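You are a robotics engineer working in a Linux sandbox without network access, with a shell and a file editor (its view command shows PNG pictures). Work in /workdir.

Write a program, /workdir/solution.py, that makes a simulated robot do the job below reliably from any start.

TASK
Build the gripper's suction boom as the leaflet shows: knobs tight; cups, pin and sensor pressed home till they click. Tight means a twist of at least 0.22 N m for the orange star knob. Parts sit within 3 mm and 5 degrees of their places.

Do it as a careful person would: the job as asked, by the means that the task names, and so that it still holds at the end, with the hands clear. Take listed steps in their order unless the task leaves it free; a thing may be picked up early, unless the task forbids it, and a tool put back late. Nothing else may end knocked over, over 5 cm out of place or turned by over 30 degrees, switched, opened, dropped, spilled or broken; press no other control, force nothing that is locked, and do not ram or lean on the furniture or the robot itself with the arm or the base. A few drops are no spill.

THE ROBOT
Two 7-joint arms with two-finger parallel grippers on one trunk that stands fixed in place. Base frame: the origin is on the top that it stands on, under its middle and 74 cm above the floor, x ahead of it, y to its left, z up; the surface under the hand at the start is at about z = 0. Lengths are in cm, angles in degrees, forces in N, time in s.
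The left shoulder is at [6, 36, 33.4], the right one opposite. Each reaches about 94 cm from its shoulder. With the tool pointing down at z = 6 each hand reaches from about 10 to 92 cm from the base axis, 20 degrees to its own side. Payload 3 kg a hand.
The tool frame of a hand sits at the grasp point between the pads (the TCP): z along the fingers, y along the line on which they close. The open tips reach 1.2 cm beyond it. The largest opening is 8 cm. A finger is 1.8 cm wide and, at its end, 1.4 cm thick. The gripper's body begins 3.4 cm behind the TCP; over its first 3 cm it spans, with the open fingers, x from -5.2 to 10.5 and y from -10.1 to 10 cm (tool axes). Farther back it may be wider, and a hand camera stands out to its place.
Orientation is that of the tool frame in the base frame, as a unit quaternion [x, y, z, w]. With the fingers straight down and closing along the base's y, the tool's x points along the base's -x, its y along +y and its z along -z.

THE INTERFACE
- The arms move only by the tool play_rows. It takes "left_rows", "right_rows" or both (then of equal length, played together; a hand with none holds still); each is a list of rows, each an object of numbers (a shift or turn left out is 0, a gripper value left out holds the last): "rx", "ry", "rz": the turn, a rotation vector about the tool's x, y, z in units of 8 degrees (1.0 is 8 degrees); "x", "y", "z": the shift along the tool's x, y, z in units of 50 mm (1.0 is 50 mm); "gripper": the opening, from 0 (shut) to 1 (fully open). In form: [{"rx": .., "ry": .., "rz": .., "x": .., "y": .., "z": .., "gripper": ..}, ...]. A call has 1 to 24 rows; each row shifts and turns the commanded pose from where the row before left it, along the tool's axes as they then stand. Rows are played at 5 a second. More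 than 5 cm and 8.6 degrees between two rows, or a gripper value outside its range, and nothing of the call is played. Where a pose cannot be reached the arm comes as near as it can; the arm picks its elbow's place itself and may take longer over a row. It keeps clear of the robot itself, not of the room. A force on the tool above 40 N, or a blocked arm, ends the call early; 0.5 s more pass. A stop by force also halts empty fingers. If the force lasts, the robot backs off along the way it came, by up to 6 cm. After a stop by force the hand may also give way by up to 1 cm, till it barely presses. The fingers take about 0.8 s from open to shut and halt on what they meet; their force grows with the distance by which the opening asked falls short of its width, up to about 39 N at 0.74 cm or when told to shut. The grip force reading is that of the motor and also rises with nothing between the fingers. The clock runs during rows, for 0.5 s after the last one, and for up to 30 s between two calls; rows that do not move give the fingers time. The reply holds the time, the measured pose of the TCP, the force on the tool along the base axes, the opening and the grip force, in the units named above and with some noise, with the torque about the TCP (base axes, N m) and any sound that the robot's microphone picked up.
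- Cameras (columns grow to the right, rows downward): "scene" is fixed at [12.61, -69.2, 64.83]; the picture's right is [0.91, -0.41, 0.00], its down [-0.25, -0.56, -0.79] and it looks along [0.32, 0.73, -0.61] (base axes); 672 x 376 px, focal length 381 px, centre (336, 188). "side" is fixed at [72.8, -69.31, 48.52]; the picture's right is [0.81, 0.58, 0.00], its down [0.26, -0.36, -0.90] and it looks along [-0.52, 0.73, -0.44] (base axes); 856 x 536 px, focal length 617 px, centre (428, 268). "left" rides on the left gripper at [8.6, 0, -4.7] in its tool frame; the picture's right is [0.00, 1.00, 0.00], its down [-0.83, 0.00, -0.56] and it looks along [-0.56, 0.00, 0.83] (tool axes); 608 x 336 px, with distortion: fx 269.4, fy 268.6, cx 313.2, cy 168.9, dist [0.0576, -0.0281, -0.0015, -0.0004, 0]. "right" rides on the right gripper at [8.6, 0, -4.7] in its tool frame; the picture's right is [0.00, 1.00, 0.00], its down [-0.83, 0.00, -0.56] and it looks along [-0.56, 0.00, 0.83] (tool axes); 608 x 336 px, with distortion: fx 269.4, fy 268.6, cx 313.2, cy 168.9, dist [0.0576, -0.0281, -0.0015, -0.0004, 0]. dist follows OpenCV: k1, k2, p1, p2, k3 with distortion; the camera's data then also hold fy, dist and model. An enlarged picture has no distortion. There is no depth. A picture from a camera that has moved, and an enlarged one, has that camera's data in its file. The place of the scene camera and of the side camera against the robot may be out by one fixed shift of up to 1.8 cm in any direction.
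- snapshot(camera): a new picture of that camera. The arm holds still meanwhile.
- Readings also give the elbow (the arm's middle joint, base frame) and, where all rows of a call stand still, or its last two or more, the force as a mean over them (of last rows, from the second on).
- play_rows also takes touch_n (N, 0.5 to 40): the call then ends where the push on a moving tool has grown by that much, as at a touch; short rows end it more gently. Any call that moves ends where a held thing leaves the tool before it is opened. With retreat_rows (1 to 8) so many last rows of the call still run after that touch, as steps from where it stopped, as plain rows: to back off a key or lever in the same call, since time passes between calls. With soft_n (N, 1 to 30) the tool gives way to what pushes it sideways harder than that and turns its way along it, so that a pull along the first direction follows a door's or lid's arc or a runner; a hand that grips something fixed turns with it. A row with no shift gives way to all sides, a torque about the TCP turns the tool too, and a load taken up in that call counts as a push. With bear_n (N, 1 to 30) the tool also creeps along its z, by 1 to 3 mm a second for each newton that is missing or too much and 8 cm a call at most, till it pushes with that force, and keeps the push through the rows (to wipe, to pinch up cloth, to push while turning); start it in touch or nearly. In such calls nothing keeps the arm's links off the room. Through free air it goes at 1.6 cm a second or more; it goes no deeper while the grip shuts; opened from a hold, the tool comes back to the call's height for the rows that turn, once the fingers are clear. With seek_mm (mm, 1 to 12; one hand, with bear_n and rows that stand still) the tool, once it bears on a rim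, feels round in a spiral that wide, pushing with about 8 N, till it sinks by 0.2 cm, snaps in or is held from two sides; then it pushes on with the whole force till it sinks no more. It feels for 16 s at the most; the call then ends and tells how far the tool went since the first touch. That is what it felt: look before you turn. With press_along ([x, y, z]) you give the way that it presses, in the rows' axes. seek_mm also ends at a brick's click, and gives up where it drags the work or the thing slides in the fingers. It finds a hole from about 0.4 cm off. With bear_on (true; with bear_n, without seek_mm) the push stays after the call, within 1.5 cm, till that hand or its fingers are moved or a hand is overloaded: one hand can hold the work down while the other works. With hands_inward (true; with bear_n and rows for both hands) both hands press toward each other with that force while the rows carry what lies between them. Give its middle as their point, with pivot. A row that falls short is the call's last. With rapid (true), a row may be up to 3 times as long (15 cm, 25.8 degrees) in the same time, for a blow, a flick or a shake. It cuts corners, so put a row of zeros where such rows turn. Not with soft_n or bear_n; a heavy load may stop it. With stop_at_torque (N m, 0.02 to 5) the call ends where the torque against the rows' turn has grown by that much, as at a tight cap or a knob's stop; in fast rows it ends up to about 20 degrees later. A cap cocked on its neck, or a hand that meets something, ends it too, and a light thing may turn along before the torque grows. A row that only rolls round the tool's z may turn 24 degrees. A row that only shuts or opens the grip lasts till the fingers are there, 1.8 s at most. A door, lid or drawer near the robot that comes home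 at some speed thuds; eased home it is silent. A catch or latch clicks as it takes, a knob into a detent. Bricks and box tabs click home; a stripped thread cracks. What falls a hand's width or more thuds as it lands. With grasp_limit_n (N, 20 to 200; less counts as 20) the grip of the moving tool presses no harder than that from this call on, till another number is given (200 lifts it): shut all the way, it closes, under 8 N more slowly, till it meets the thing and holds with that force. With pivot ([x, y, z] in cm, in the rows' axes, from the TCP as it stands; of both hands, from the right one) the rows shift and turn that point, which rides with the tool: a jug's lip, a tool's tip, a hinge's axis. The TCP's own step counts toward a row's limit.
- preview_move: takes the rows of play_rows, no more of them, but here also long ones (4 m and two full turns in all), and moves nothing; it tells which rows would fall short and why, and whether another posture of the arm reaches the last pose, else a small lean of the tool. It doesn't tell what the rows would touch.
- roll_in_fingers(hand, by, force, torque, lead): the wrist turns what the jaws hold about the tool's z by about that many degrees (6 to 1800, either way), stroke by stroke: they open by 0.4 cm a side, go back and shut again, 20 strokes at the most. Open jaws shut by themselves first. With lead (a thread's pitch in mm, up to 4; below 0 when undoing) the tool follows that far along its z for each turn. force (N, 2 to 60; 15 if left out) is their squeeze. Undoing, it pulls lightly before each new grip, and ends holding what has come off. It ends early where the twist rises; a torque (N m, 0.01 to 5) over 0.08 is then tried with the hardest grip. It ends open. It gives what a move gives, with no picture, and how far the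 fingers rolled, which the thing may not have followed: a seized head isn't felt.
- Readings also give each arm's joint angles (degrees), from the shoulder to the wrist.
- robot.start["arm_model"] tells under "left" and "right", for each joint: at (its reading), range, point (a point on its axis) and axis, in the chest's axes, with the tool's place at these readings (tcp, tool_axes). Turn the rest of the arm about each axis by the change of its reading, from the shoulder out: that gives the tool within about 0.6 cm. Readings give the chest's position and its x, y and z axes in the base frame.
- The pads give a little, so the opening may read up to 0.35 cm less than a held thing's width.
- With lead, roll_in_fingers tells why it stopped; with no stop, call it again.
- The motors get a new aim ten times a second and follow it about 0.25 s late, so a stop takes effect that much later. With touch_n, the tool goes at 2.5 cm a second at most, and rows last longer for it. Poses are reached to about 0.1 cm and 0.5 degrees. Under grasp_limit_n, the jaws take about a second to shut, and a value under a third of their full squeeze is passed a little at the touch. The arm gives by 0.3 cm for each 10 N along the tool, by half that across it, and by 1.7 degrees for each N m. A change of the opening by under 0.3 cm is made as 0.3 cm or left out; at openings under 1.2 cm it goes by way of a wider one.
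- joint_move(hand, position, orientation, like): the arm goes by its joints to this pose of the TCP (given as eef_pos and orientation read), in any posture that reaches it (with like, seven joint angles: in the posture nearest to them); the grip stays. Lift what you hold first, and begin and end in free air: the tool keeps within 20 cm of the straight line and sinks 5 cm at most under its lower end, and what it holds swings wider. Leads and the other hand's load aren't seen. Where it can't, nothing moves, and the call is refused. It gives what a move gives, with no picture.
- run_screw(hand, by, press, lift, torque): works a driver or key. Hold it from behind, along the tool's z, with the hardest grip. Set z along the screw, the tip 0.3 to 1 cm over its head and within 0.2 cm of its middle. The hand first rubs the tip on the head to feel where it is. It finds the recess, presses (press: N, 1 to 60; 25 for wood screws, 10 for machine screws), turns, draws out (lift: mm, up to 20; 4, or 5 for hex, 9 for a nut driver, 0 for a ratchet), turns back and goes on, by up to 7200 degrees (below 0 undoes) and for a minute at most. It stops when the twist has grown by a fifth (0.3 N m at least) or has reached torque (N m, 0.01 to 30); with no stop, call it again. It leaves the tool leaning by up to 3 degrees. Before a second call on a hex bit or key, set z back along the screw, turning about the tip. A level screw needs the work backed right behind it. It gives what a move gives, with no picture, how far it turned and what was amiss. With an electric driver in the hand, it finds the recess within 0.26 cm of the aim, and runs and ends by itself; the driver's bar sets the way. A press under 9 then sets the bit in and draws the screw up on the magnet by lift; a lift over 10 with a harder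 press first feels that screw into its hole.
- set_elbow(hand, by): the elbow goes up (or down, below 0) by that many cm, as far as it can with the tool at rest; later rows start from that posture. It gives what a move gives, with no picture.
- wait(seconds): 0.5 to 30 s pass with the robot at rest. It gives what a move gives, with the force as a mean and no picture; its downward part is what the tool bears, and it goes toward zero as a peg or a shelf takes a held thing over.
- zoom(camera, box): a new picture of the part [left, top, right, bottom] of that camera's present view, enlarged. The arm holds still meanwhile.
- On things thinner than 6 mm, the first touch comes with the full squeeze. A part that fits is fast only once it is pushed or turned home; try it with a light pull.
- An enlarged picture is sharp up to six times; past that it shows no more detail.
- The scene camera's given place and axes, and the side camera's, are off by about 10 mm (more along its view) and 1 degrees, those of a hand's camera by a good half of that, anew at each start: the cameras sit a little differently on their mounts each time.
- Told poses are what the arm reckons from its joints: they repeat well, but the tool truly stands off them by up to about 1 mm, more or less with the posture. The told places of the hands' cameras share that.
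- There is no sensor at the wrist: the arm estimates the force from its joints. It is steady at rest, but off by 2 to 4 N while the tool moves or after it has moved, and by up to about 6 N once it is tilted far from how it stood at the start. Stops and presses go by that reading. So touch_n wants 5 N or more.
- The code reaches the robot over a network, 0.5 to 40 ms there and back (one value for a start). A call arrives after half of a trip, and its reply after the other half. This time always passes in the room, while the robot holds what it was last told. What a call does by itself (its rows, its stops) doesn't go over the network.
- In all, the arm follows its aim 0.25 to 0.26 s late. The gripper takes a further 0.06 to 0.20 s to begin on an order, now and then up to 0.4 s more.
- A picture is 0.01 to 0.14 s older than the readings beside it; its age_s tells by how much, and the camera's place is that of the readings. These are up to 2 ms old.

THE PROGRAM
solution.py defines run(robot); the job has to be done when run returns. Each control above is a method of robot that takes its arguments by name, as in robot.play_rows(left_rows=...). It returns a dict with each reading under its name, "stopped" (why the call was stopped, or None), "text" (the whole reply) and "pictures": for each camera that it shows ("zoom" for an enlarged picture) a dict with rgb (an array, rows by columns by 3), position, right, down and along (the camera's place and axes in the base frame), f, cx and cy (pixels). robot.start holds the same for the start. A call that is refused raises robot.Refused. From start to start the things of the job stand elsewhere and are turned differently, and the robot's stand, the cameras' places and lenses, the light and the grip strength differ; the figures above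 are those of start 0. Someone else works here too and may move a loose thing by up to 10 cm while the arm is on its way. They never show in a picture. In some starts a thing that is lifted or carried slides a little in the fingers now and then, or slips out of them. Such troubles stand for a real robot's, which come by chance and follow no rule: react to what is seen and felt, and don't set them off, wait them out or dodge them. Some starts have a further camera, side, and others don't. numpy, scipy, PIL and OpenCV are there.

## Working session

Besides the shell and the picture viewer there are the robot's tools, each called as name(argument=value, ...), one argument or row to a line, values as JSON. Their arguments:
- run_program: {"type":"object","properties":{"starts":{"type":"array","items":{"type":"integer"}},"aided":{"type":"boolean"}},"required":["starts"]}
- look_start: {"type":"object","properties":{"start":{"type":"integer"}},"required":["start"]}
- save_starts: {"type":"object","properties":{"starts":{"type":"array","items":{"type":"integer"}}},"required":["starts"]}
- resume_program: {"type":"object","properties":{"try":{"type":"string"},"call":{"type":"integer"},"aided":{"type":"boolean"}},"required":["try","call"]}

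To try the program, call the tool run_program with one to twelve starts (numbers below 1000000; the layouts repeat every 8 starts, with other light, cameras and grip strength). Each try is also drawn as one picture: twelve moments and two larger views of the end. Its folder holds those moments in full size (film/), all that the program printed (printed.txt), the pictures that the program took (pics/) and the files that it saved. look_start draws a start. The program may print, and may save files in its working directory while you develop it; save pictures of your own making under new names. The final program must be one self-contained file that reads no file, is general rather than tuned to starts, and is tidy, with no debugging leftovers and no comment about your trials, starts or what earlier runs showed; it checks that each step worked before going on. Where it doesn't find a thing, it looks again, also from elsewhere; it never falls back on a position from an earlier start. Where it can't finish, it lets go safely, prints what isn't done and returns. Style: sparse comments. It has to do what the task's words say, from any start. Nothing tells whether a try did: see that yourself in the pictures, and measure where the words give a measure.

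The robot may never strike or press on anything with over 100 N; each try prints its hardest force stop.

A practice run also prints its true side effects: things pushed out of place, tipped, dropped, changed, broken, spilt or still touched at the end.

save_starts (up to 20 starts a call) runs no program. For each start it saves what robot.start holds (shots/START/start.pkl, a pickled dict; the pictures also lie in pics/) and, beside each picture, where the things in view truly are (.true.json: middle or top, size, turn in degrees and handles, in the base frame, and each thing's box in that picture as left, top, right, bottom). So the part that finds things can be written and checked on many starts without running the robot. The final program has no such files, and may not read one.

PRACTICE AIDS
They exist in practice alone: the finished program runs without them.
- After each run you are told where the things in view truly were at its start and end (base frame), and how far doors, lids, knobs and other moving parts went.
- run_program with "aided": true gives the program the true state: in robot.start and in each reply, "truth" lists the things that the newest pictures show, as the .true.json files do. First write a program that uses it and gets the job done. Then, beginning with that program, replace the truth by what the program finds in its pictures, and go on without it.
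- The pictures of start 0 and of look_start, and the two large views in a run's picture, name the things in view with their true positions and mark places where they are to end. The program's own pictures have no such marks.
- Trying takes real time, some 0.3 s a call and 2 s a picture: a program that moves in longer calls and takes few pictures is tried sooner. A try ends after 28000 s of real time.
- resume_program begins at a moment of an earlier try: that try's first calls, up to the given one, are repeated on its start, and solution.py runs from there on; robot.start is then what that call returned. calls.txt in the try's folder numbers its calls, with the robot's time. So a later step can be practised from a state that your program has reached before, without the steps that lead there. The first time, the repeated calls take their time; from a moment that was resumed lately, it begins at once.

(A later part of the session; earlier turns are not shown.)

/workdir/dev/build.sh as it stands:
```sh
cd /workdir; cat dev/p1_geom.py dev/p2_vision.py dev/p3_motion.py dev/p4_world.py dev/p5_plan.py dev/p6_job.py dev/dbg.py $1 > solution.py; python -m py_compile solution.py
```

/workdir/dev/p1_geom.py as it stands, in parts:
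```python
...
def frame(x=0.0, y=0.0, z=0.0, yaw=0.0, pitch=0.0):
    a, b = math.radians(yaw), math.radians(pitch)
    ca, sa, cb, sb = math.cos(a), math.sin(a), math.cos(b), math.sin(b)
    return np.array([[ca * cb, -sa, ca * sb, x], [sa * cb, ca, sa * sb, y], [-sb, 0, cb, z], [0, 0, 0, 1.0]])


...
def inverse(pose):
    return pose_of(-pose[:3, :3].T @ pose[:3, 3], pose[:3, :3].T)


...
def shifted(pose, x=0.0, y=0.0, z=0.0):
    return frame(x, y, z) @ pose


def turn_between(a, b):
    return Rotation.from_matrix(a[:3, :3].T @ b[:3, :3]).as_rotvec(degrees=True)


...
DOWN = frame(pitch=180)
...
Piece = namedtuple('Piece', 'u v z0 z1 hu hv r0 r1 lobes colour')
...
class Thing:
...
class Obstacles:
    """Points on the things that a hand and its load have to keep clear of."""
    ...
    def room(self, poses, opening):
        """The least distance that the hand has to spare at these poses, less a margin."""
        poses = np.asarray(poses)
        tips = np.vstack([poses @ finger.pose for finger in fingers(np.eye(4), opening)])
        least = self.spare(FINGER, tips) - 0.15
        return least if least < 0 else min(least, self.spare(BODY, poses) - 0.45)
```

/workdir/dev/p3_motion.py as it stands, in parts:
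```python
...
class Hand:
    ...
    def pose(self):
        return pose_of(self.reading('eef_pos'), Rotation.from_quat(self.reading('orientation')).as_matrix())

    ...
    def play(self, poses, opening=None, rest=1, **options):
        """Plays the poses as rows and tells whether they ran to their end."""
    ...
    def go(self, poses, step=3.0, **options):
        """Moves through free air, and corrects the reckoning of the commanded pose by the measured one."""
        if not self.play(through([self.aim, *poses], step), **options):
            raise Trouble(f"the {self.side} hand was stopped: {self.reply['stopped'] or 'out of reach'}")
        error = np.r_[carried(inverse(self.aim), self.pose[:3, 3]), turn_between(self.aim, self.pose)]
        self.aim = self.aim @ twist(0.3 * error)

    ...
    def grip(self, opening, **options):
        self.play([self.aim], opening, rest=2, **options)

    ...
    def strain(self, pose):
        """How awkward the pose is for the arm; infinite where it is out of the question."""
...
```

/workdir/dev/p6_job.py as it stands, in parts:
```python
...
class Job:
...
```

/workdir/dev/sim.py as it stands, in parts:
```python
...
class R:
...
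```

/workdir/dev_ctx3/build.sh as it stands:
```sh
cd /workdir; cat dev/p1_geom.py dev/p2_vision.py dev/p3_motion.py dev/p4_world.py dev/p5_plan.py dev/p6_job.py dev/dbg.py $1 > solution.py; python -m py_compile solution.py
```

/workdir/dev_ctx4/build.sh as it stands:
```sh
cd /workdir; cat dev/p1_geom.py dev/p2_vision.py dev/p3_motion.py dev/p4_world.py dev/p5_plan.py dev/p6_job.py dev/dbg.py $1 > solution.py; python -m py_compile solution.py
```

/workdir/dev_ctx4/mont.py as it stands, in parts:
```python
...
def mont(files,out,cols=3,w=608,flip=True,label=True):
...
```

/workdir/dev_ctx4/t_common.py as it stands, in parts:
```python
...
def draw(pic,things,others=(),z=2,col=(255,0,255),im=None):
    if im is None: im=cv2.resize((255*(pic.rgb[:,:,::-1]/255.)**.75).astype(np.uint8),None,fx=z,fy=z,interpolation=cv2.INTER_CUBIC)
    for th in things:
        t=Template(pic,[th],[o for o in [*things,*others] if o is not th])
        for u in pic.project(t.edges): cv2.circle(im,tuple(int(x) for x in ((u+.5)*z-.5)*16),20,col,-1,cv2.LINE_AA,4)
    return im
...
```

```bash
cd /workdir && cat > dev/x6.py <<'E'
def run(robot):
    job = Job(robot); L, R = job.hands
    R.go([frame(45,-25,25)@DOWN], rest=3)
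    def show(t):
        R.play([R.aim], rest=3)
        print(t, 'measured-aim', (R.pose[:3,3]-R.aim[:3,3]).round(2), turn_between(R.aim,R.pose).round(2)); R.aim=R.pose
    show('start')
    for step in (0.002, 0.004, 0.008, 0.016):
        R.play([shifted(R.aim, z=-step*k) for k in range(1, 97)]); show('z %g total %.2f' % (step, step*96))
    for step in (0.003, 0.006):
        for n in range(4):
            a=R.aim
            R.play([shifted(a, z=-step*k)@frame(yaw=4*k) for k in range(1, 21)], rest=0)
            a=R.aim
            R.play([shifted(a, z=-step*k)@frame(yaw=-4*k) for k in range(1, 21)], rest=0)
        show('z with roll %g total %.2f' % (step, step*160))
    for off in (0.2, 2):
        a=R.aim; axis=frame(*(a[:3,3]+(off,0,0))); hold=inverse(axis)@a
        for n in range(10):
            R.play([axis@frame(yaw=-y)@hold for y in np.linspace(0,60,9)[1:]], rest=0)
            R.play([axis@frame(yaw=-y)@hold for y in np.linspace(60,0,9)[1:]], rest=0)
        show('pivot %g' % off)
    for rest in (0,):
        a=R.aim; axis=frame(*(a[:3,3]+(0.2,0,0))); hold=inverse(axis)@a
        for n in range(10):
            R.play([axis@frame(yaw=-y)@hold for y in np.linspace(0,60,9)[1:]], rest=0); R.grip(4.2)
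            R.play([axis@frame(yaw=-y)@hold for y in np.linspace(60,0,9)[1:]], rest=0); R.grip(3, grasp_limit_n=24)
        show('pivot with grips')
E
sh dev/build.sh dev/x6.py
```

```text
(no output)
```

run_program(
  starts=[0],
  aided=true,
)

```text
start 0: the program ran to its end; ended at 330 s after 127 calls; force stops 0; side effects: none; picture: runs/027_start0/film.png
truly, at the start (base frame, cm): black cup arm middle [29.5, 30.5, 3.7], turned -88.0 degrees; yellow stem spring middle [41.3, 29.7, 1.7], turned -90.0 degrees; black cup arm middle [29.9, 38.3, 3.7], turned -87.0 degrees; yellow stem spring middle [40.6, 36.3, 1.7], turned -73.0 degrees; black cup arm middle [40.3, 50.4, 3.7], turned -60.0 degrees; yellow stem spring middle [44.6, 39.7, 1.7], turned -78.0 degrees; red locator block middle [26.0, -28.3, 1.5], turned -91.0 degrees; blue bellows cup middle [43.0, -19.0, 2.9], turned -90.0 degrees; blue bellows cup middle [43.0, -27.0, 2.9], turned -90.0 degrees; blue bellows cup middle [43.0, -35.0, 2.9], turned -90.0 degrees; tall locating pin middle [26.0, -37.0, 5.6], turned -90.0 degrees; orange-tipped sensor middle [32.0, -37.0, 4.6], turned -90.0 degrees; orange star knob middle [45.7, 20.9, 1.2], turned -68.0 degrees; orange star knob middle [38.1, -1.1, 1.2], turned -70.0 degrees; orange star knob middle [38.9, 16.4, 1.2], turned -90.0 degrees; orange star knob middle [47.0, 9.4, 1.2], turned -112.0 degrees
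truly, at the end (base frame, cm): black cup arm middle [29.5, 30.5, 3.7], turned -88.0 degrees; yellow stem spring middle [41.3, 29.7, 1.7], turned -90.0 degrees; black cup arm middle [29.9, 38.3, 3.7], turned -87.0 degrees; yellow stem spring middle [40.6, 36.3, 1.7], turned -73.0 degrees; black cup arm middle [40.3, 50.4, 3.7], turned -60.0 degrees; yellow stem spring middle [44.6, 39.7, 1.7], turned -78.0 degrees; red locator block middle [26.0, -28.3, 1.5], turned -91.0 degrees; blue bellows cup middle [43.0, -19.0, 2.9], turned -90.0 degrees; blue bellows cup middle [43.0, -27.0, 2.9], turned -90.0 degrees; blue bellows cup middle [43.0, -35.0, 2.9], turned -90.0 degrees; tall locating pin middle [26.0, -37.0, 5.6], turned -90.0 degrees; orange-tipped sensor middle [32.0, -37.0, 4.6], turned -90.0 degrees; orange star knob middle [45.7, 20.9, 1.2], turned -68.0 degrees; orange star knob middle [38.1, -1.1, 1.2], turned -70.0 degrees; orange star knob middle [38.9, 16.4, 1.2], turned -90.0 degrees; orange star knob middle [47.0, 9.4, 1.2], turned -112.0 degrees
start measured-aim [-0.03 -0.01  0.  ] [0. 0. 0.]
z 0.002 total 0.19 measured-aim [0.   0.   0.19] [0. 0. 0.]
z 0.004 total 0.38 measured-aim [0.   0.   0.38] [0. 0. 0.]
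z 0.008 total 0.77 measured-aim [ 0.    0.04 -0.14] [0. 0. 0.]
z 0.016 total 1.54 measured-aim [ 0.05 -0.04 -0.38] [0. 0. 0.]
z with roll 0.003 total 0.48 measured-aim [-0.01  0.    0.46] [0.11 0.34 0.23]
z with roll 0.006 total 0.96 measured-aim [-0.03  0.05 -0.61] [-0.11 -0.34 -0.34]
pivot 0.2 measured-aim [-0.25  0.15 -0.09] [-0.11  0.11  0.  ]
pivot 2 measured-aim [ 0.41 -0.25  0.04] [ 0.23 -0.11  0.23]
pivot with grips measured-aim [-0.29  0.13  0.05] [-0.23  0.11  0.11]
```

```bash
cd /workdir && cat > dev/x6.py <<'E'
def run(robot):
    job = Job(robot); L, R = job.hands
    R.go([frame(45,-25,25,45)@DOWN], rest=3)
    def show(t):
        R.play([R.aim], rest=3)
        print(t, 'moved', (R.pose[:3,3]-A[:3,3]).round(2), turn_between(A,R.pose).round(2))
    for row in ({'x':0.006/5},{'x':-0.014/5},{'x':0.024/5},{'rz':0.004/8},{'rz':0.007/8},{'rz':0.02/8},{'rz':0.04/8},{'rz':0.07/8},{'rz':0.14/8},{'rx':0.02/8},{'rx':-0.04/8},{'rx':0.07/8},{'rx':-0.14/8}):
        A=R.pose
        for n in range(4): R.reply=robot.play_rows(right_rows=[row]*24)
        show(str({k:round(v*96*(8 if 'r' in k else 5),2) for k,v in row.items()}))
    print(R.reply['text'][:1500])
E
sh dev/build.sh dev/x6.py
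```

```text
(no output)
```

run_program(
  starts=[0],
  aided=true,
)

```text
start 0: the program ran to its end; ended at 295 s after 66 calls; force stops 0; side effects: none; picture: runs/028_start0/film.png
truly, at the start (base frame, cm): black cup arm middle [29.5, 30.5, 3.7], turned -88.0 degrees; yellow stem spring middle [41.3, 29.7, 1.7], turned -90.0 degrees; black cup arm middle [29.9, 38.3, 3.7], turned -87.0 degrees; yellow stem spring middle [40.6, 36.3, 1.7], turned -73.0 degrees; black cup arm middle [40.3, 50.4, 3.7], turned -60.0 degrees; yellow stem spring middle [44.6, 39.7, 1.7], turned -78.0 degrees; red locator block middle [26.0, -28.3, 1.5], turned -91.0 degrees; blue bellows cup middle [43.0, -19.0, 2.9], turned -90.0 degrees; blue bellows cup middle [43.0, -27.0, 2.9], turned -90.0 degrees; blue bellows cup middle [43.0, -35.0, 2.9], turned -90.0 degrees; tall locating pin middle [26.0, -37.0, 5.6], turned -90.0 degrees; orange-tipped sensor middle [32.0, -37.0, 4.6], turned -90.0 degrees; orange star knob middle [45.7, 20.9, 1.2], turned -68.0 degrees; orange star knob middle [38.1, -1.1, 1.2], turned -70.0 degrees; orange star knob middle [38.9, 16.4, 1.2], turned -90.0 degrees; orange star knob middle [47.0, 9.4, 1.2], turned -112.0 degrees
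truly, at the end (base frame, cm): black cup arm middle [29.5, 30.5, 3.7], turned -88.0 degrees; yellow stem spring middle [41.3, 29.7, 1.7], turned -90.0 degrees; black cup arm middle [29.9, 38.3, 3.7], turned -87.0 degrees; yellow stem spring middle [40.6, 36.3, 1.7], turned -73.0 degrees; black cup arm middle [40.3, 50.4, 3.7], turned -60.0 degrees; yellow stem spring middle [44.6, 39.7, 1.7], turned -78.0 degrees; red locator block middle [26.0, -28.3, 1.5], turned -91.0 degrees; blue bellows cup middle [43.0, -19.0, 2.9], turned -90.0 degrees; blue bellows cup middle [43.0, -27.0, 2.9], turned -90.0 degrees; blue bellows cup middle [43.0, -35.0, 2.9], turned -90.0 degrees; tall locating pin middle [26.0, -37.0, 5.6], turned -90.0 degrees; orange-tipped sensor middle [32.0, -37.0, 4.6], turned -90.0 degrees; orange star knob middle [45.7, 20.9, 1.2], turned -68.0 degrees; orange star knob middle [38.1, -1.1, 1.2], turned -70.0 degrees; orange star knob middle [38.9, 16.4, 1.2], turned -90.0 degrees; orange star knob middle [47.0, 9.4, 1.2], turned -112.0 degrees
{'x': 0.58} moved [-0.66 -0.71 -0.03] [0. 0. 0.]
{'x': -1.34} moved [ 0.66  0.63 -0.01] [0. 0. 0.]
{'x': 2.3} moved [-1.39 -1.31 -0.02] [0. 0. 0.]
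{'rz': 0.38} moved [ 0.    0.   -0.01] [0. 0. 0.]
{'rz': 0.67} moved [-0.01  0.    0.  ] [-0.   -0.    0.98]
{'rz': 1.92} moved [ 0.02 -0.02  0.08] [-0.   -0.    2.11]
{'rz': 3.84} moved [-0.01  0.   -0.03] [-0.01 -0.    3.41]
{'rz': 6.72} moved [ 0.07  0.03 -0.04] [-0.05  0.1   7.07]
{'rz': 13.44} moved [-0.06 -0.01  0.02] [ 0.28 -0.28 13.05]
{'rx': 1.92} moved [-0.02  0.03 -0.01] [ 1.41 -0.12  0.  ]
{'rx': -3.84} moved [0.07 0.01 0.09] [-3.26  0.06  0.47]
{'rx': 6.72} moved [-0.03 -0.04 -0.09] [ 6.37  0.08 -0.02]
{'rx': -13.44} moved [0.02 0.   0.05] [-13.57  -0.06  -0.04]
clock: 295.1
left_eef_pos: [45.28, 26.29, 37.46]
left_orientation: [0.0, 1.0, 0.0, 0.0]
left_wrist_force: [0.1, 0.0, -0.2]
left_mean force: [0.15, 0.04, -0.21]
left_torque: [-0.03, -0.04, -0.04]
left_opening: 8.01
left_grip_force: 0.0
left_joint angles: [8.3, -27.1, 5.0, 139.5, 2.5, 67.5, 11.8]
left_elbow: [-1.09, 36.3, 65.29]
right_eef_pos: [43.64, -26.36, 25.03]
right_orientation: [-0.156, 0.985, 0.076, -0.012]
right_wrist_force: [0.0, -1.3, -0.2]
right_mean force: [0.18, -1.36, -0.13]
right_torque: [0.06, -0.02, -0.17]
right_opening: 8.01
right_grip_force: 0.1
right_joint angles: [9.8, -20.4, 1.7, 153.3, 12.4, 48.8, -15.0]
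right_elbow: [2.7, -36.31, 65.88]
right joints allow a turn about the tool's z of: [170.0, -250.0]
chest position: [-0.0, 0.01, 33.41]
chest axes: [[1.0, 0.0, 0.0], [0.0, 1.0, 0.0], [0.0, 0.0, 1.0]]
```

```bash
cd /workdir && cat > tmp/a.py <<'E'
import sys; sys.argv=['']
exec(open('dev/sim.py').read().split("if __name__")[0])
for n in range(16):
    s=pickle.load(open(f'shots/{n}/start.pkl','rb')); print(n,s['left_eef_pos'],s['right_eef_pos'],list(s['pictures']))
for f in ('026_start1/d0007','026_start3/d0003'):
    side,start,goal,load,things,op=pickle.load(open(f'runs/{f}.pkl','rb'))
    T=[Thing(k,p,tuple(Piece(*q) for q in pc)) for _,k,p,pc in things]
    h=Hand(R(1),side); A=Obstacles(T)
    print(start[:3,3],goal[:3,3],A.room([start],op),A.room([goal],op),h.strain(start),h.strain(goal))
    for t in T: print(t.kind,Obstacles([t]).room([goal],op))
E
python tmp/a.py
```

```text
0 [45.28, 26.29, 37.46] [61.86, -22.97, 35.53] ['scene', 'right', 'left', 'side']
1 [45.22, 49.69, 33.05] [51.39, 6.08, 36.4] ['scene', 'right', 'left', 'side']
2 [51.94, 20.89, 27.53] [53.84, -16.52, 29.94] ['scene', 'right', 'left', 'side']
3 [45.38, 49.53, 35.26] [59.53, 2.4, 30.31] ['scene', 'right', 'left', 'side']
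4 [49.41, 26.42, 32.67] [66.26, -20.77, 35.39] ['scene', 'right', 'left', 'side']
5 [50.12, 11.13, 35.44] [58.68, -36.61, 33.58] ['scene', 'right', 'left', 'side']
6 [60.86, 17.8, 33.7] [56.06, -30.62, 28.31] ['scene', 'right', 'left', 'side']
7 [49.63, 24.2, 34.51] [54.01, -22.54, 31.01] ['scene', 'right', 'left', 'side']
8 [50.1, 28.57, 29.29] [56.23, -20.56, 31.13] ['scene', 'right', 'left', 'side']
9 [40.68, 56.98, 30.8] [54.04, 7.09, 33.25] ['scene', 'right', 'left', 'side']
10 [51.47, 24.86, 30.74] [58.09, -22.01, 35.0] ['scene', 'right', 'left', 'side']
11 [46.46, 38.49, 37.52] [48.37, 3.85, 36.53] ['scene', 'right', 'left', 'side']
12 [53.27, 40.61, 29.42] [66.72, -13.44, 28.1] ['scene', 'right', 'left', 'side']
13 [55.62, 6.37, 33.1] [55.55, -34.61, 37.43] ['scene', 'right', 'left', 'side']
14 [58.36, 13.22, 33.5] [54.53, -34.91, 31.46] ['scene', 'right', 'left', 'side']
15 [62.67, 28.5, 28.08] [59.91, -18.22, 28.95] ['scene', 'right', 'left', 'side']
[45.2 49.7 33. ] [32.3 42.  35.3] -0.570656681060791 2.05 0.051516243443951226 0.064309530411462
base 2.05
base 2.05
pole 2.05
fence 2.05
[45.4 49.5 35.3] [32.4 41.9 35.4] -0.42681589126586916 2.05 0.05207707673342037 0.06472342612916179
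base 2.05
base 2.05
pole 2.05
fence 2.05
```

```bash
cd /workdir && p(){ echo "== $1"; awk -v a=$2 -v b=$3 '$1>=a && $1<=b' runs/026_start$1/log.txt | grep -v PIC | sed -e 's/ E \[.*sw -\?[0-9]*//' -e 's/Grasp//' -e 's/np.float64//g'| cut -c1-190; }; p 4 183 198; p 5 78 100; p 10 278 288
```

```text
== 4
183 278    l 12  [33.64, 0.23, 18.86] yaw -30 lean 34 F [0.6, 1.3, 0.9] Tz 0.0 op 2.59 0.0  
184 278 BOOM [30.    7.98  0.    0.01  0.  ] [-0.01  0.    0.  ] [ 0.71  1.   77.28]
186 284    l 24  [23.14, 49.77, 14.94] yaw 0 lean 34 F [-0.7, -0.3, -0.1] Tz 0.04 op 2.59 0.1  
188 284 EXAMINE arm [16.92 50.19  0.   -6.81  0.  ] -> [16.98 50.17  0.   -6.49  0.  ] [ 0.4   0.99 57.98]
188 284     truth err [ 0.07  0.01 -0.05] yaw 0.5 tilt 0 vs 0.0
189 284 PLAN arm left mount 3.55 (u=5, z=5.0, width=1.2, spin=0, tilt=-24, skew=0, stroke=0, cost=0, use='mount', roll=0) [0. 0. 1.] [  30.      2.49    5.2  -179.99    0.  ]
191 286    l 4  [21.94, 49.63, 10.94] yaw -7 lean 24 F [0.7, 1.0, -0.1] Tz 0.13 op 2.59 0.0  
192 286 LAST [-0.02  0.01] [ 0.46  0.99 52.26]
192 286     truth err [ 0.05  0.02 -0.05] yaw 0.5 tilt 0 vs 0.0
193 288    l 1  [21.94, 49.63, 10.94] yaw -7 lean 24 F [0.6, 0.9, -0.1] Tz 0.14 op 2.59 0.0  
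194 291    l 12 {'touch_n': 8} [21.93, 49.61, 6.06] yaw -7 lean 24 F [0.9, 1.2, -0.4] Tz 0.31 op 2.59 0.1  {'left hand out of reach, approached as far as the arm can': "row 11 (row 11: the a
195 292    l 3  [21.92, 49.61, 6.07] yaw -7 lean 24 F [0.9, 1.2, -0.4] Tz 0.31 op 2.59 0.0  
196 294    l 6  [21.91, 49.61, 10.98] yaw -7 lean 24 F [-0.4, -0.3, -0.2] Tz -0.02 op 2.59 0.1  
196 294 TROUBLE the arm was not gripped
198 295    l 0 {'hand': 'left', 'by': 25} [21.92, 49.6, 10.97] yaw -7 lean 24 F [-0.4, -0.3, -0.2] Tz -0.02 op 2.59 0.2  {'left hand out of reach, approached as far as the arm can': 'row 1'}
== 5
78 122    l 24  [32.73, -5.9, 14.96] yaw -115 lean 17 F [-0.2, -0.6, 0.3] Tz 0.13 op 7.99 0.0  
79 125    l 12  [33.04, -5.53, 13.4] yaw -165 lean 34 F [0.6, 1.0, 0.9] Tz 0.02 op 7.99 0.1  
81 125 EXAMINE knob [37.05 -4.54  0.   26.62  0.  ] -> [37.04 -4.55  0.   26.71  0.  ] [ 0.68  1.   10.95]
81 125     truth err [-0.06 -0.05  0.  ] yaw -0.3 tilt 0 vs 0.0
82 125 PLAN knob left stage 3.97 (u=0, z=2.8, width=3.18, spin=170, tilt=12, skew=0, stroke=0, cost=1.1666666666666665, use='carry', roll=0) [0. 0. 1.] [ 50.    -3.03   0.   100.     0.  ]
84 129    l 12  [37.04, -4.52, 8.85] yaw -163 lean 12 F [-1.0, -1.5, 0.4] Tz -0.13 op 4.39 0.0  
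85 129 LAST [ 0.03 -0.03] [ 0.58  1.   18.  ]
85 129     truth err [-0.03 -0.08  0.  ] yaw -0.6 tilt 0 vs 0.0
86 130    l 1  [37.03, -4.52, 8.85] yaw -163 lean 12 F [-1.1, -1.4, 0.3] Tz -0.12 op 4.39 0.1  
87 133    l 13 {'touch_n': 8} [37.1, -4.52, 2.81] yaw -163 lean 12 F [-0.3, -0.7, 1.0] Tz 0.23 op 4.39 0.0  
88 134    l 2  [37.09, -4.52, 2.82] yaw -163 lean 12 F [-0.2, -0.8, 1.1] Tz 0.22 op 4.39 0.1  
89 136    l 3 {'grasp_limit_n': 200} [37.09, -4.52, 2.81] yaw -163 lean 12 F [-0.2, -0.6, 1.0] Tz 0.23 op 0.0 25.6  
90 137    l 3  [37.09, -4.52, 2.81] yaw -163 lean 12 F [-0.2, -0.7, 1.1] Tz 0.23 op 4.37 0.2  
91 139    l 8  [37.07, -4.55, 8.85] yaw -163 lean 12 F [-0.8, 0.4, 0.4] Tz -0.2 op 4.37 0.1  
91 139 TROUBLE the knob was not gripped
93 146    l 24  [38.78, 31.7, 54.41] yaw -23 lean 2 F [-0.5, -0.6, 0.6] Tz -0.12 op 4.37 0.0  
94 148    l 6  [36.09, 36.04, 62.0] yaw -0 lean 0 F [0.5, -0.3, 0.9] Tz -0.02 op 4.37 0.0  
97 153    r 24  [36.96, -14.64, 27.63] yaw 141 lean 24 F [-1.7, -0.2, -0.5] Tz 0.14 op 7.99 0.2  
98 156    r 12  [32.76, -5.24, 13.37] yaw -165 lean 34 F [-1.5, 0.8, -0.4] Tz -0.02 op 7.99 0.1  
99 156 GONE knob [37.05 -4.57  0.   26.48  0.  ]
99 156 knob [ 34.88 -11.07   0.    27.09   0.  ] 0.94 [ 0.58  1.   15.9 ] True
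99 156 TROUBLE something has been moved
== 10
279 438 EXAMINE knob [ 48.01   2.91   0.   -90.     0.  ] -> [ 47.99   3.01   0.   -90.07   0.  ] [ 0.67  1.   10.95]
279 438     truth err [-0.11  0.01  0.  ] yaw -0.1 tilt 0 vs 0.0
280 438 PLAN knob right mount 1.47 (u=0, z=2.3, width=2.97, spin=180, tilt=0, skew=0, stroke=120, cost=0.4, use='mount', roll=0) [0. 0. 1.] [30.01 19.42  8.2  59.96  0.  ]
282 441    r 7  [47.99, 3.02, 8.24] yaw 90 lean 0 F [0.1, 0.3, 1.3] Tz -0.17 op 4.17 0.1  
283 441 LAST [ 0.   -0.03] [ 0.52  0.89 17.85]
283 441     truth err [-0.11 -0.01  0.  ] yaw -0.3 tilt 0 vs 0.0
284 442    r 1  [48.01, 3.04, 8.25] yaw 90 lean 0 F [-0.2, 1.1, -0.6] Tz -0.12 op 4.17 0.1  
285 445    r 12 {'touch_n': 8} [48.0, 3.1, 2.77] yaw 90 lean 0 F [-0.5, 0.1, -0.4] Tz 0.01 op 4.17 0.0 stopped in row 12 (right hand): TOUCH 
286 447    r 3  [48.01, 3.0, 2.79] yaw 90 lean 0 F [-0.9, 0.1, 0.0] Tz -0.03 op 4.17 0.1  
287 448    r 7  [48.05, 2.99, 8.35] yaw 90 lean 0 F [1.1, -0.5, -1.4] Tz -0.29 op 4.17 0.0  
287 448 TROUBLE the knob was not gripped
```

```bash
cd /workdir && p(){ echo "== $1"; awk -v a=$2 -v b=$3 '$1>=a && $1<=b' runs/026_start$1/log.txt | grep -v PIC | sed -e 's/ E \[.*sw -\?[0-9]*//' -e 's/Grasp//' -e 's/np.float64//g'| cut -c1-190; }; p 5 140 166; p 5 228 240; p 5 358 369
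```

```text
== 5
140 214 PLAN arm left mount 1.21 (u=5, z=5.0, width=1.2, spin=0, tilt=0, skew=0, stroke=0, cost=0, use='mount', roll=0) [0. 0. 1.] [ 30.06 -12.5    5.2  179.99   0.  ]
142 217    l 10  [33.38, 22.54, 11.04] yaw 1 lean 0 F [-0.8, 0.2, 0.8] Tz 0.14 op 2.59 0.1  
143 217 LAST [ 0.02 -0.  ] [ 0.42  0.98 46.54]
143 217     truth err [ 0.12 -0.02 -0.05] yaw 0.4 tilt 0 vs 0.0
144 218    l 1  [33.36, 22.52, 10.97] yaw 0 lean 0 F [-0.7, 0.6, 0.7] Tz 0.07 op 2.59 0.1  
145 221    l 12 {'touch_n': 8} [33.38, 22.52, 4.96] yaw 0 lean 0 F [-0.1, -0.3, 0.7] Tz -0.02 op 2.59 0.1  
146 222    l 2  [33.38, 22.53, 4.98] yaw 0 lean 0 F [-0.1, -0.3, 0.8] Tz -0.04 op 2.59 0.0  
147 224    l 3 {'grasp_limit_n': 200} [33.38, 22.53, 4.98] yaw 0 lean 0 F [-0.1, -0.3, 0.7] Tz -0.02 op 1.2 32.8  
148 225    l 5  [33.39, 22.53, 6.49] yaw 0 lean 0 F [-0.1, 0.5, -1.5] Tz -0.2 op 1.2 33.6  
149 227    l 4  [33.34, 22.49, 10.97] yaw 0 lean 0 F [0.2, -1.0, -0.7] Tz -0.08 op 1.2 33.0  
151 232    l 24  [31.79, -1.47, 19.04] yaw -124 lean 0 F [-0.3, 0.1, -1.4] Tz -0.21 op 1.2 33.0  
152 235    l 11  [25.1, -12.51, 15.13] yaw -180 lean 0 F [-0.1, -0.8, -0.8] Tz -0.03 op 1.2 32.4  
153 236    l 3  [25.11, -12.51, 15.14] yaw -180 lean 0 F [-0.1, -0.8, -0.8] Tz -0.04 op 1.2 33.0  
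154 236     truth err [-0.01  0.02  0.01] yaw 0.1 tilt 0 vs 0.2
154 236 HOLD arm [0.   0.03 0.  ] [-0.    0.   -0.06] [ 0.39  0.95 44.2 ] 0.59
154 236     truth err [-0.01 -0.01  0.01] yaw 0.1 tilt 0 vs 0.2
154 236 HOLD arm [-0.14  0.02  0.1 ] [ 0.07 -4.58  0.19] [ 0.48  1.   43.68] 0.59
154 236     truth err [ 0.01  0.   -0.1 ] yaw 0.4 tilt 0 vs 4.5
154 236 SLID
155 238    l 5  [24.99, -12.51, 12.65] yaw 180 lean 5 F [-0.1, -0.8, -0.5] Tz 0.13 op 1.2 33.0  
156 242    l 24 {'touch_n': 6.0} [24.96, -12.52, 11.75] yaw 180 lean 5 F [0.0, -0.1, 1.3] Tz 0.22 op 1.2 33.1 stopped in row 13 (left hand): TOUCH 
156 242 HEIGHT arm 0 1.69
157 243    l 4  [24.96, -12.53, 12.67] yaw 180 lean 5 F [0.0, -0.6, -1.3] Tz -0.15 op 1.2 32.6  
158 244    l 2  [24.94, -12.37, 12.73] yaw 180 lean 5 F [-0.3, -0.9, -1.2] Tz -0.26 op 1.2 32.6  
159 247    l 24 {'touch_n': 6.0} [24.93, -12.44, 11.76] yaw 180 lean 5 F [-0.4, -0.5, 0.2] Tz 0.0 op 1.2 33.1 stopped in row 13 (left hand): TOUCH 
159 247 HEIGHT arm 1 1.7
160 248    l 4  [24.93, -12.4, 12.64] yaw 180 lean 5 F [-1.1, -0.7, -1.7] Tz -0.27 op 1.2 33.0  
161 249    l 2  [24.96, -12.61, 12.67] yaw 180 lean 4 F [-0.8, -0.6, -0.7] Tz -0.09 op 1.2 32.9  
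162 252    l 24 {'touch_n': 6.0} [24.87, -12.63, 11.6] yaw 180 lean 4 F [-2.6, -0.8, -0.4] Tz -0.07 op 1.2 33.0 stopped in row 14 (left hand): TOUCH 
162 252 HEIGHT arm 2 1.49
163 254    l 4  [24.96, -12.58, 12.7] yaw 180 lean 4 F [-1.2, 0.3, -1.4] Tz -0.2 op 1.2 32.8  
164 255    l 5  [24.99, -12.48, 15.05] yaw 180 lean 5 F [0.1, -0.3, -2.1] Tz -0.07 op 1.2 33.2  
165 255     truth err [ 0.   -0.08 -0.16] yaw -0.1 tilt 5 vs 0.5
165 255 HOLD arm [-0.  0.  0.] [ 0.   -0.    0.03] [ 0.46  1.   44.46] 0.06
165 255     truth err [ 0.   -0.08 -0.16] yaw -0.1 tilt 5 vs 0.5
165 255 HOLD arm [0.   0.   0.01] [-0.18 -0.16 -0.39] [ 0.49  1.   42.12] 0.06
165 255     truth err [-0.   -0.1  -0.16] yaw -0.5 tilt 5 vs 0.5
166 258    l 4  [25.05, -12.36, 12.62] yaw 180 lean 5 F [0.0, 0.2, -1.7] Tz 0.12 op 1.2 32.8  
== 5
228 360 PLAN arm left stage 4.69 (u=5, z=5.0, width=1.2, spin=255, tilt=-35, skew=0, stroke=0, cost=0, use='carry', roll=0) [ 0.15 -0.55  0.82] [ 48.06  33.     0.   -30.     0.  ]
230 362    l 4  [20.99, 19.85, 9.99] yaw -75 lean 35 F [-0.8, -0.8, -1.2] Tz -0.01 op 2.59 0.1  
231 362 LAST [0.01 0.02] [ 0.46  1.   47.58]
231 362     truth err [ 0.02  0.01 -0.05] yaw -0.4 tilt 0 vs 0.0
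232 364    l 1  [20.99, 19.86, 9.99] yaw -75 lean 35 F [-0.7, -0.8, -1.0] Tz -0.02 op 2.59 0.1  
233 367    l 13 {'touch_n': 8} [20.03, 23.08, 5.06] yaw -75 lean 35 F [-0.7, -0.4, 0.1] Tz 0.01 op 2.59 0.0  
234 368    l 2  [20.05, 23.13, 5.05] yaw -75 lean 35 F [-0.8, -0.8, 0.0] Tz 0.09 op 2.59 0.0  
235 369    l 3 {'grasp_limit_n': 200} [20.05, 23.12, 5.06] yaw -74 lean 35 F [-0.9, -1.2, 0.5] Tz 0.05 op 1.18 32.6  
236 371    l 5  [20.29, 22.37, 6.25] yaw -74 lean 35 F [-1.8, -0.1, -3.1] Tz -0.22 op 1.18 33.2  
237 372    l 4  [21.0, 19.79, 10.01] yaw -74 lean 35 F [-0.8, 0.0, -0.9] Tz -0.23 op 0.0 25.7 stopped in row 4 (left hand): the held thing left the tool 
237 372 TROUBLE the left hand was stopped: stopped in row 4 (left hand): the held thing left the tool; the commanded pose is now the measured one
239 376    l 18  [32.06, 41.95, 35.13] yaw -0 lean 34 F [-1.2, -1.1, 0.7] Tz -0.19 op 7.99 0.1  
== 5
359 603    r 5  [35.55, -37.41, 8.79] yaw -6 lean 12 F [0.0, -1.0, -3.6] Tz 0.06 op 4.99 0.0  
360 603 LAST [-0.    0.03] [ 0.62  0.96 49.88]
360 603     truth err [-0.03  0.05  0.  ] yaw -0.4 tilt 0 vs 0.0
361 604    r 1  [35.55, -37.41, 8.8] yaw -6 lean 12 F [0.1, -1.0, -3.6] Tz 0.06 op 4.99 0.0  
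362 607    r 12 {'touch_n': 8} [35.48, -37.43, 2.86] yaw -7 lean 12 F [-1.9, 1.5, -3.1] Tz 0.35 op 4.99 0.0  
363 608    r 2  [35.46, -37.41, 2.87] yaw -7 lean 12 F [-1.9, 1.6, -3.1] Tz 0.34 op 4.99 0.1  
364 609    r 3 {'grasp_limit_n': 200} [35.46, -37.42, 2.86] yaw -7 lean 12 F [-1.9, 1.4, -3.1] Tz 0.36 op 3.6 32.7  
365 611    r 5  [35.47, -37.41, 4.33] yaw -7 lean 12 F [-0.8, 2.4, -4.5] Tz 0.03 op 3.6 33.0  
366 612    r 4  [35.54, -37.4, 8.82] yaw -6 lean 12 F [1.1, -0.1, -4.1] Tz -0.08 op 3.6 33.1  
368 616    r 24  [50.48, -15.77, 10.64] yaw 84 lean 3 F [-0.9, 0.1, -3.2] Tz 0.04 op 3.6 33.1 stopped in row 17 (right hand): the force on the tool passed its limit at 40 N (the readings are
368 616 TROUBLE the right hand was stopped: stopped in row 17 (right hand): the force on the tool passed its limit at 40 N (the readings are from after the stop); the commanded pose is now t
```

```bash
cd /workdir && grep -H -E '^[0-9]+ [0-9]+ (leaflet|boom|rack) ' runs/026_start*/log.txt runs/022_start*/log.txt | grep leaflet | cut -c1-200; cat tmp/leaf.json; cat dev/t_common.py; grep -h 'out of reach' runs/026_start4/log.txt | head -3 | cut -c150-420
```

```text
runs/026_start0/log.txt:28 27 leaflet [53.63 -0.72  0.3   0.33 30.  ] (0.6146778389811516, 0.9721741264928943, 191.36)
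runs/026_start10/log.txt:28 29 leaflet [60.22  0.58  0.3   9.06 30.  ] (0.23019367023663162, 0.9735615074437837, 157.56)
runs/026_start4/log.txt:28 28 leaflet [51.13 11.38  0.3  11.74 30.  ] (0.4714508553120223, 0.9467599639838392, 228.8)
runs/026_start5/log.txt:28 29 leaflet [61.85  3.88  0.3  -2.45 30.  ] (0.21691195171110886, 0.9689265728489427, 125.84)
runs/026_start6/log.txt:28 29 leaflet [51.11 -5.54  0.3  -0.07 30.  ] (0.6119501789664978, 0.9428604440311033, 203.32)
runs/026_start7/log.txt:28 28 leaflet [55.38 14.81  0.3  -1.5  30.  ] (0.36793162705958027, 0.9675715708243819, 228.28)
runs/022_start0/log.txt:29 30 leaflet [53.63 -0.71  0.3   0.19 30.  ] (0.590842899420987, 0.9722517681834492, 191.36)
runs/022_start1/log.txt:30 33 leaflet [45.43 21.25  0.3   3.14 30.  ] (0.5313948169944296, 0.9608390562800297, 261.04)
runs/022_start11/log.txt:30 33 leaflet [50.98 15.17  0.3   1.8  30.  ] (0.40567161082969405, 0.9152452129138197, 245.96)
runs/022_start2/log.txt:29 32 leaflet [51.75 -2.8   0.3   7.77 30.  ] (0.333553570756728, 0.970273774736659, 222.04000000000002)
runs/022_start4/log.txt:29 31 leaflet [51.1  11.43  0.3  11.58 30.  ] (0.4635754343239181, 0.9465253470724473, 231.92000000000002)
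runs/022_start7/log.txt:29 31 leaflet [55.37 14.79  0.3  -1.49 30.  ] (0.3623379664431943, 0.9667438636608167, 228.28)
[[53.7,-1,0.3],[45.6,21,3.2],[50.7,-2.9,8.6],[51.7,15.3,0.9],[50.9,11.3,11.7],[52.3,0.1,-1.5],[51.5,-5.9,0],[55.1,14.6,-2.5]]
import sys,pickle,glob,json,time
exec(open('dev/p1_geom.py').read()); exec(open('dev/p2_vision.py').read())
sys.path.insert(0,'dev')
from mont import mont
np.set_printoptions(precision=3,suppress=True,linewidth=170)
CAM_AX = np.array([[0, 1., 0], [-0.8266, 0, -0.5627], [-0.5627, 0, 0.8266]]).T
U,_,V=np.linalg.svd(CAM_AX); MOUNT=pose_of([8.58,0,-4.72],U@V)
class H:
    def __init__(s,m): s.mount=m
X=np.load('tmp/D0.npy'); H0={'left':H(MOUNT@twist(X[:6])),'right':H(MOUNT@twist(X[6:12]))}
def old(f,hand=None):
    p=pickle.load(open(f,'rb')); h=p['hand']
    C=np.c_[p['right'],p['down'],p['along']]; U,_,V=np.linalg.svd(C); C=U@V
    return Picture(p,hand or H0[h],pose_of(p['last'][h+'_eef_pos'],C@MOUNT[:3,:3].T),p['last'][h+'_opening'])
def draw(pic,things,others=(),z=2,col=(255,0,255),im=None):
    if im is None: im=cv2.resize((255*(pic.rgb[:,:,::-1]/255.)**.75).astype(np.uint8),None,fx=z,fy=z,interpolation=cv2.INTER_CUBIC)
    for th in things:
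        t=Template(pic,[th],[o for o in [*things,*others] if o is not th])
        for u in pic.project(t.edges): cv2.circle(im,tuple(int(x) for x in ((u+.5)*z-.5)*16),20,col,-1,cv2.LINE_AA,4)
    return im
def xyy(T): return np.r_[T[:3,3],np.degrees(np.arctan2(T[1,0],T[0,0]))]
def load(f,hand=None):
    d=pickle.load(open(f,'rb')); d['rgb']=cv2.imdecode(d['png'],1)[:,:,::-1].copy()
    p=Picture(d,hand or H(d['mount']),d['tool'],d['opening']); p.d=d; p.name=f; p.truth=d['truth']; return p
def bgr(p): return p.rgb[:,:,::-1].copy()
exec(open('dev/p3_motion.py').read()); exec(open('dev/p4_world.py').read())
VERB=[1]
def log(*a):
    if VERB[0]: print(*a)
KN={'black cup arm':'arm','yellow stem spring':'spring','red locator block':'block','blue bellows cup':'cup','tall locating pin':'pin','orange-tipped sensor':'sensor','orange star knob':'knob'}
def true_things(pics):
    T={}
    for p in pics:
        for t in p.truth:
            k=KN.get(t['name'])
            if not k: continue
            x,y,_=t['centre']; yaw=t['yaw']+90
            P=frame(x,y,t['foot_top_z'][0],yaw+(30 if k=='knob' else 0))@frame(-2.3 if k=='arm' else 0)
            T[(k,round(x),round(y))]=Thing(k,P)
    return list(T.values())
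, approached as far as the arm can': "row 11 (row 11: the arm would meet the robot's body; short by 0.5 cm and 0.0 degrees)"}
nd out of reach, approached as far as the arm can': 'row 1'}
 out of reach, approached as far as the arm can': 'row 1'}
```

```bash
cd /workdir && cat dev/mont.py; cat > tmp/a.py <<'E'
exec(open('dev/t_common.py').read())
ims=[]
for run,(x,y,a) in (('026_start5',(52.3,0.1,-1.5)),('026_start10',(50.7,-2.9,8.6))):
    pics=[load(f) for f in sorted(glob.glob(f'runs/{run}/p0*.pkl'))[:8]]
    for p in pics[2:4]+pics[6:7]:
        ims.append(draw(p,[Thing('leaflet',frame(x,y,.3,a,30))],z=1))
        
mont(ims,3,'tmp/m.png') if 0 else cv2.imwrite('tmp/m.png',np.vstack([np.hstack([cv2.resize(i,(608,336)) for i in ims[:3]]),np.hstack([cv2.resize(i,(608,336)) for i in ims[3:]])]))
E
python tmp/a.py
```

```text
import sys,cv2,numpy as np,pickle
def load(f):
    if f.endswith('.pkl'): return pickle.load(open(f,'rb'))['rgb'][:,:,::-1].copy()
    return cv2.imread(f)
def mont(files,out,cols=3,w=608,flip=True,label=True):
    ims=[]
    for f in files:
        im=load(f) if isinstance(f,str) else f
        if flip: im=im[::-1,::-1]
        h=int(round(im.shape[0]*w/im.shape[1]))
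        im=cv2.resize(im,(w,h),interpolation=cv2.INTER_CUBIC if w>im.shape[1] else cv2.INTER_AREA)
        if label and isinstance(f,str): cv2.putText(im,f.split('/')[-1],(3,14),0,0.45,(0,255,255),1)
        ims.append(im)
    rows=[]
    for i in range(0,len(ims),cols):
        r=ims[i:i+cols]; H=max(x.shape[0] for x in r)
        r=[np.pad(x,((0,H-x.shape[0]),(0,0),(0,0))) for x in r]
        while len(r)<cols: r.append(np.zeros_like(r[0]))
        rows.append(np.hstack(r))
    cv2.imwrite(out,np.vstack(rows))
if __name__=='__main__':
    out,cols,w,flip=sys.argv[1:5]
    mont(sys.argv[5:],out,int(cols),int(w),flip=='1')
```

View /workdir/tmp/m.png

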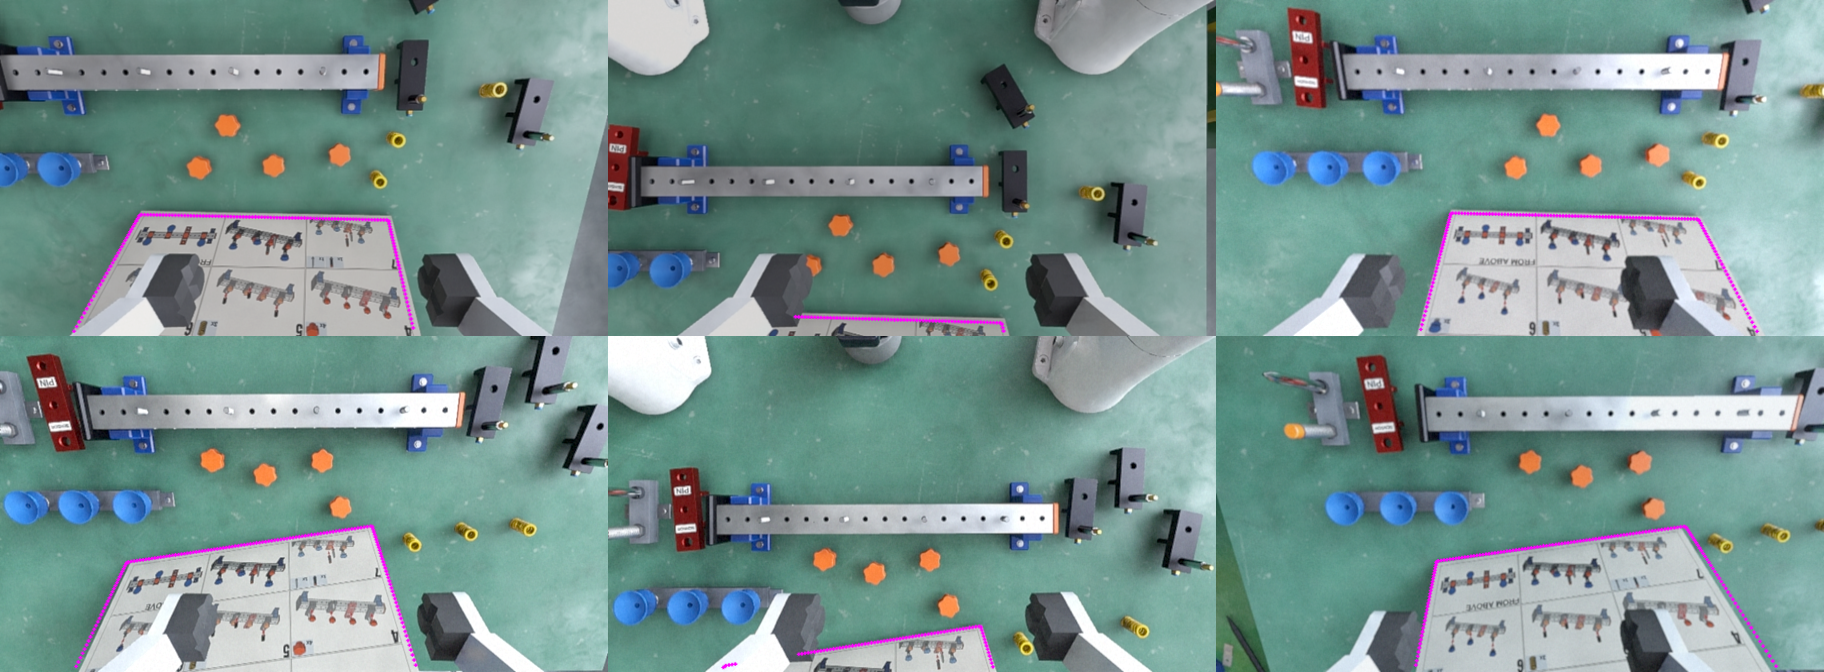

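```bash
cd /workdir && grep -n -E "STEP OK|TROUBLE|SLID|FALLEN|heard" runs/026_start4/log.txt | sed -e 's/ E \[.*sw -\?[0-9]*//' -e 's/STEP OK Step(kind=/OK /' -e 's/, place=.*//' -e 's/; the commanded.*one//' -e 's/stopped in row//' | awk -F: '{$1=""; print}' | awk '$1>1650' | cut -c1-170 | head -70
```

```text
 1661 2629 OK 'spring', stud=4
 1689 2675 SLID
 1726 2732 SLID
 1761 2785 SLID
 1799 2845 TROUBLE the cup does not go onto its seat
 1804 2854 SLID
 1817 2880 TROUBLE something has been moved
 1845 2911 FALLEN {'name'  'blue bellows cup', 'centre'  [39.9, -31.2, 2.1], 'size'  [5.0, 5.0, 4.1], 'yaw'  -36.0, 'tilt'  81, 'foot_top_z'  [-1.1, 5.3]}
 1875 2960 SLID
 1914 3017 SLID
 1953 3074 SLID
 1992 3137 TROUBLE the cup does not go onto its seat
 1997 3144 SLID
 2009 3168 TROUBLE something has been moved
 2037 3199 FALLEN {'name'  'blue bellows cup', 'centre'  [39.6, -23.9, 1.9], 'size'  [5.0, 5.0, 4.1], 'yaw'  -16.0, 'tilt'  66, 'foot_top_z'  [-1.7, 5.4]}
 2044 3214 FALLEN {'name'  'blue bellows cup', 'centre'  [39.9, -31.2, 2.1], 'size'  [5.0, 5.0, 4.1], 'yaw'  -36.0, 'tilt'  81, 'foot_top_z'  [-1.1, 5.3]}
 2074 3253 SLID
 2109 3304 SLID
 2150 3367 SLID
 2189 3427 TROUBLE the cup does not go onto its seat
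 2193 3433 SLID
 2204 3455 TROUBLE something has been moved
 2233 3488 FALLEN {'name'  'blue bellows cup', 'centre'  [46.7, -17.1, 2.5], 'size'  [5.0, 5.0, 4.1], 'yaw'  -168.0, 'tilt'  169, 'foot_top_z'  [-0.1, 5.0]}
 2240 3503 FALLEN {'name'  'blue bellows cup', 'centre'  [39.6, -23.9, 1.9], 'size'  [5.0, 5.0, 4.1], 'yaw'  -16.0, 'tilt'  66, 'foot_top_z'  [-1.7, 5.4]}
 2247 3513 FALLEN {'name'  'blue bellows cup', 'centre'  [39.9, -31.2, 2.1], 'size'  [5.0, 5.0, 4.1], 'yaw'  -36.0, 'tilt'  81, 'foot_top_z'  [-1.1, 5.3]}
 2254 3522 TROUBLE no hand can get at the part
 2254 3522 TROUBLE no hand can get at the part
 2254 3522 TROUBLE no hand can get at the part
 2254 3522 TROUBLE no hand can get at the part
 2254 3522 TROUBLE no hand can get at the part
 2254 3522 TROUBLE no hand can get at the part
 2254 3522 TROUBLE no hand can get at the part
 2254 3522 TROUBLE no hand can get at the part
 2254 3522 TROUBLE no hand can get at the part
 2254 3522 TROUBLE no hand can get at the part
 2254 3522 TROUBLE no hand can get at the part
 2254 3522 TROUBLE no hand can get at the part
 2281 3560    r 3  [35.24, 13.57, 12.85] yaw 105 lean 24 F [1.8, -0.6, 17.9] Tz 0.14 op 1.78 27.8  {'heard'  'snap'}
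 2285 3564 OK 'sensor', stud=2
 2353 3624 SLID
 2373 3654 TROUBLE the pin does not go onto its seat
 2421 3733 SLID
 2441 3764 TROUBLE the pin does not go onto its seat
 2496 3857 SLID
 2535 3918 TROUBLE the pin does not go onto its seat
 2554 3954 TROUBLE the pin is not where it was
 2582 3984 FALLEN {'name'  'blue bellows cup', 'centre'  [46.7, -17.1, 2.5], 'size'  [5.0, 5.0, 4.1], 'yaw'  -168.0, 'tilt'  169, 'foot_top_z'  [-0.1, 5.0]}
 2589 4001 FALLEN {'name'  'blue bellows cup', 'centre'  [39.6, -23.9, 1.9], 'size'  [5.0, 5.0, 4.1], 'yaw'  -16.0, 'tilt'  66, 'foot_top_z'  [-1.7, 5.4]}
 2596 4010 FALLEN {'name'  'blue bellows cup', 'centre'  [39.9, -31.2, 2.1], 'size'  [5.0, 5.0, 4.1], 'yaw'  -36.0, 'tilt'  81, 'foot_top_z'  [-1.1, 5.3]}
 2603 4020 FALLEN {'name'  'tall locating pin', 'centre'  [28.8, -28.6, 1.7], 'size'  [2.0, 2.0, 10.1], 'yaw'  -16.0, 'tilt'  106, 'foot_top_z'  [-1.0, 4.3]}
 2610 4029 TROUBLE no hand can get at the part
 2610 4029 TROUBLE no hand can get at the part
```

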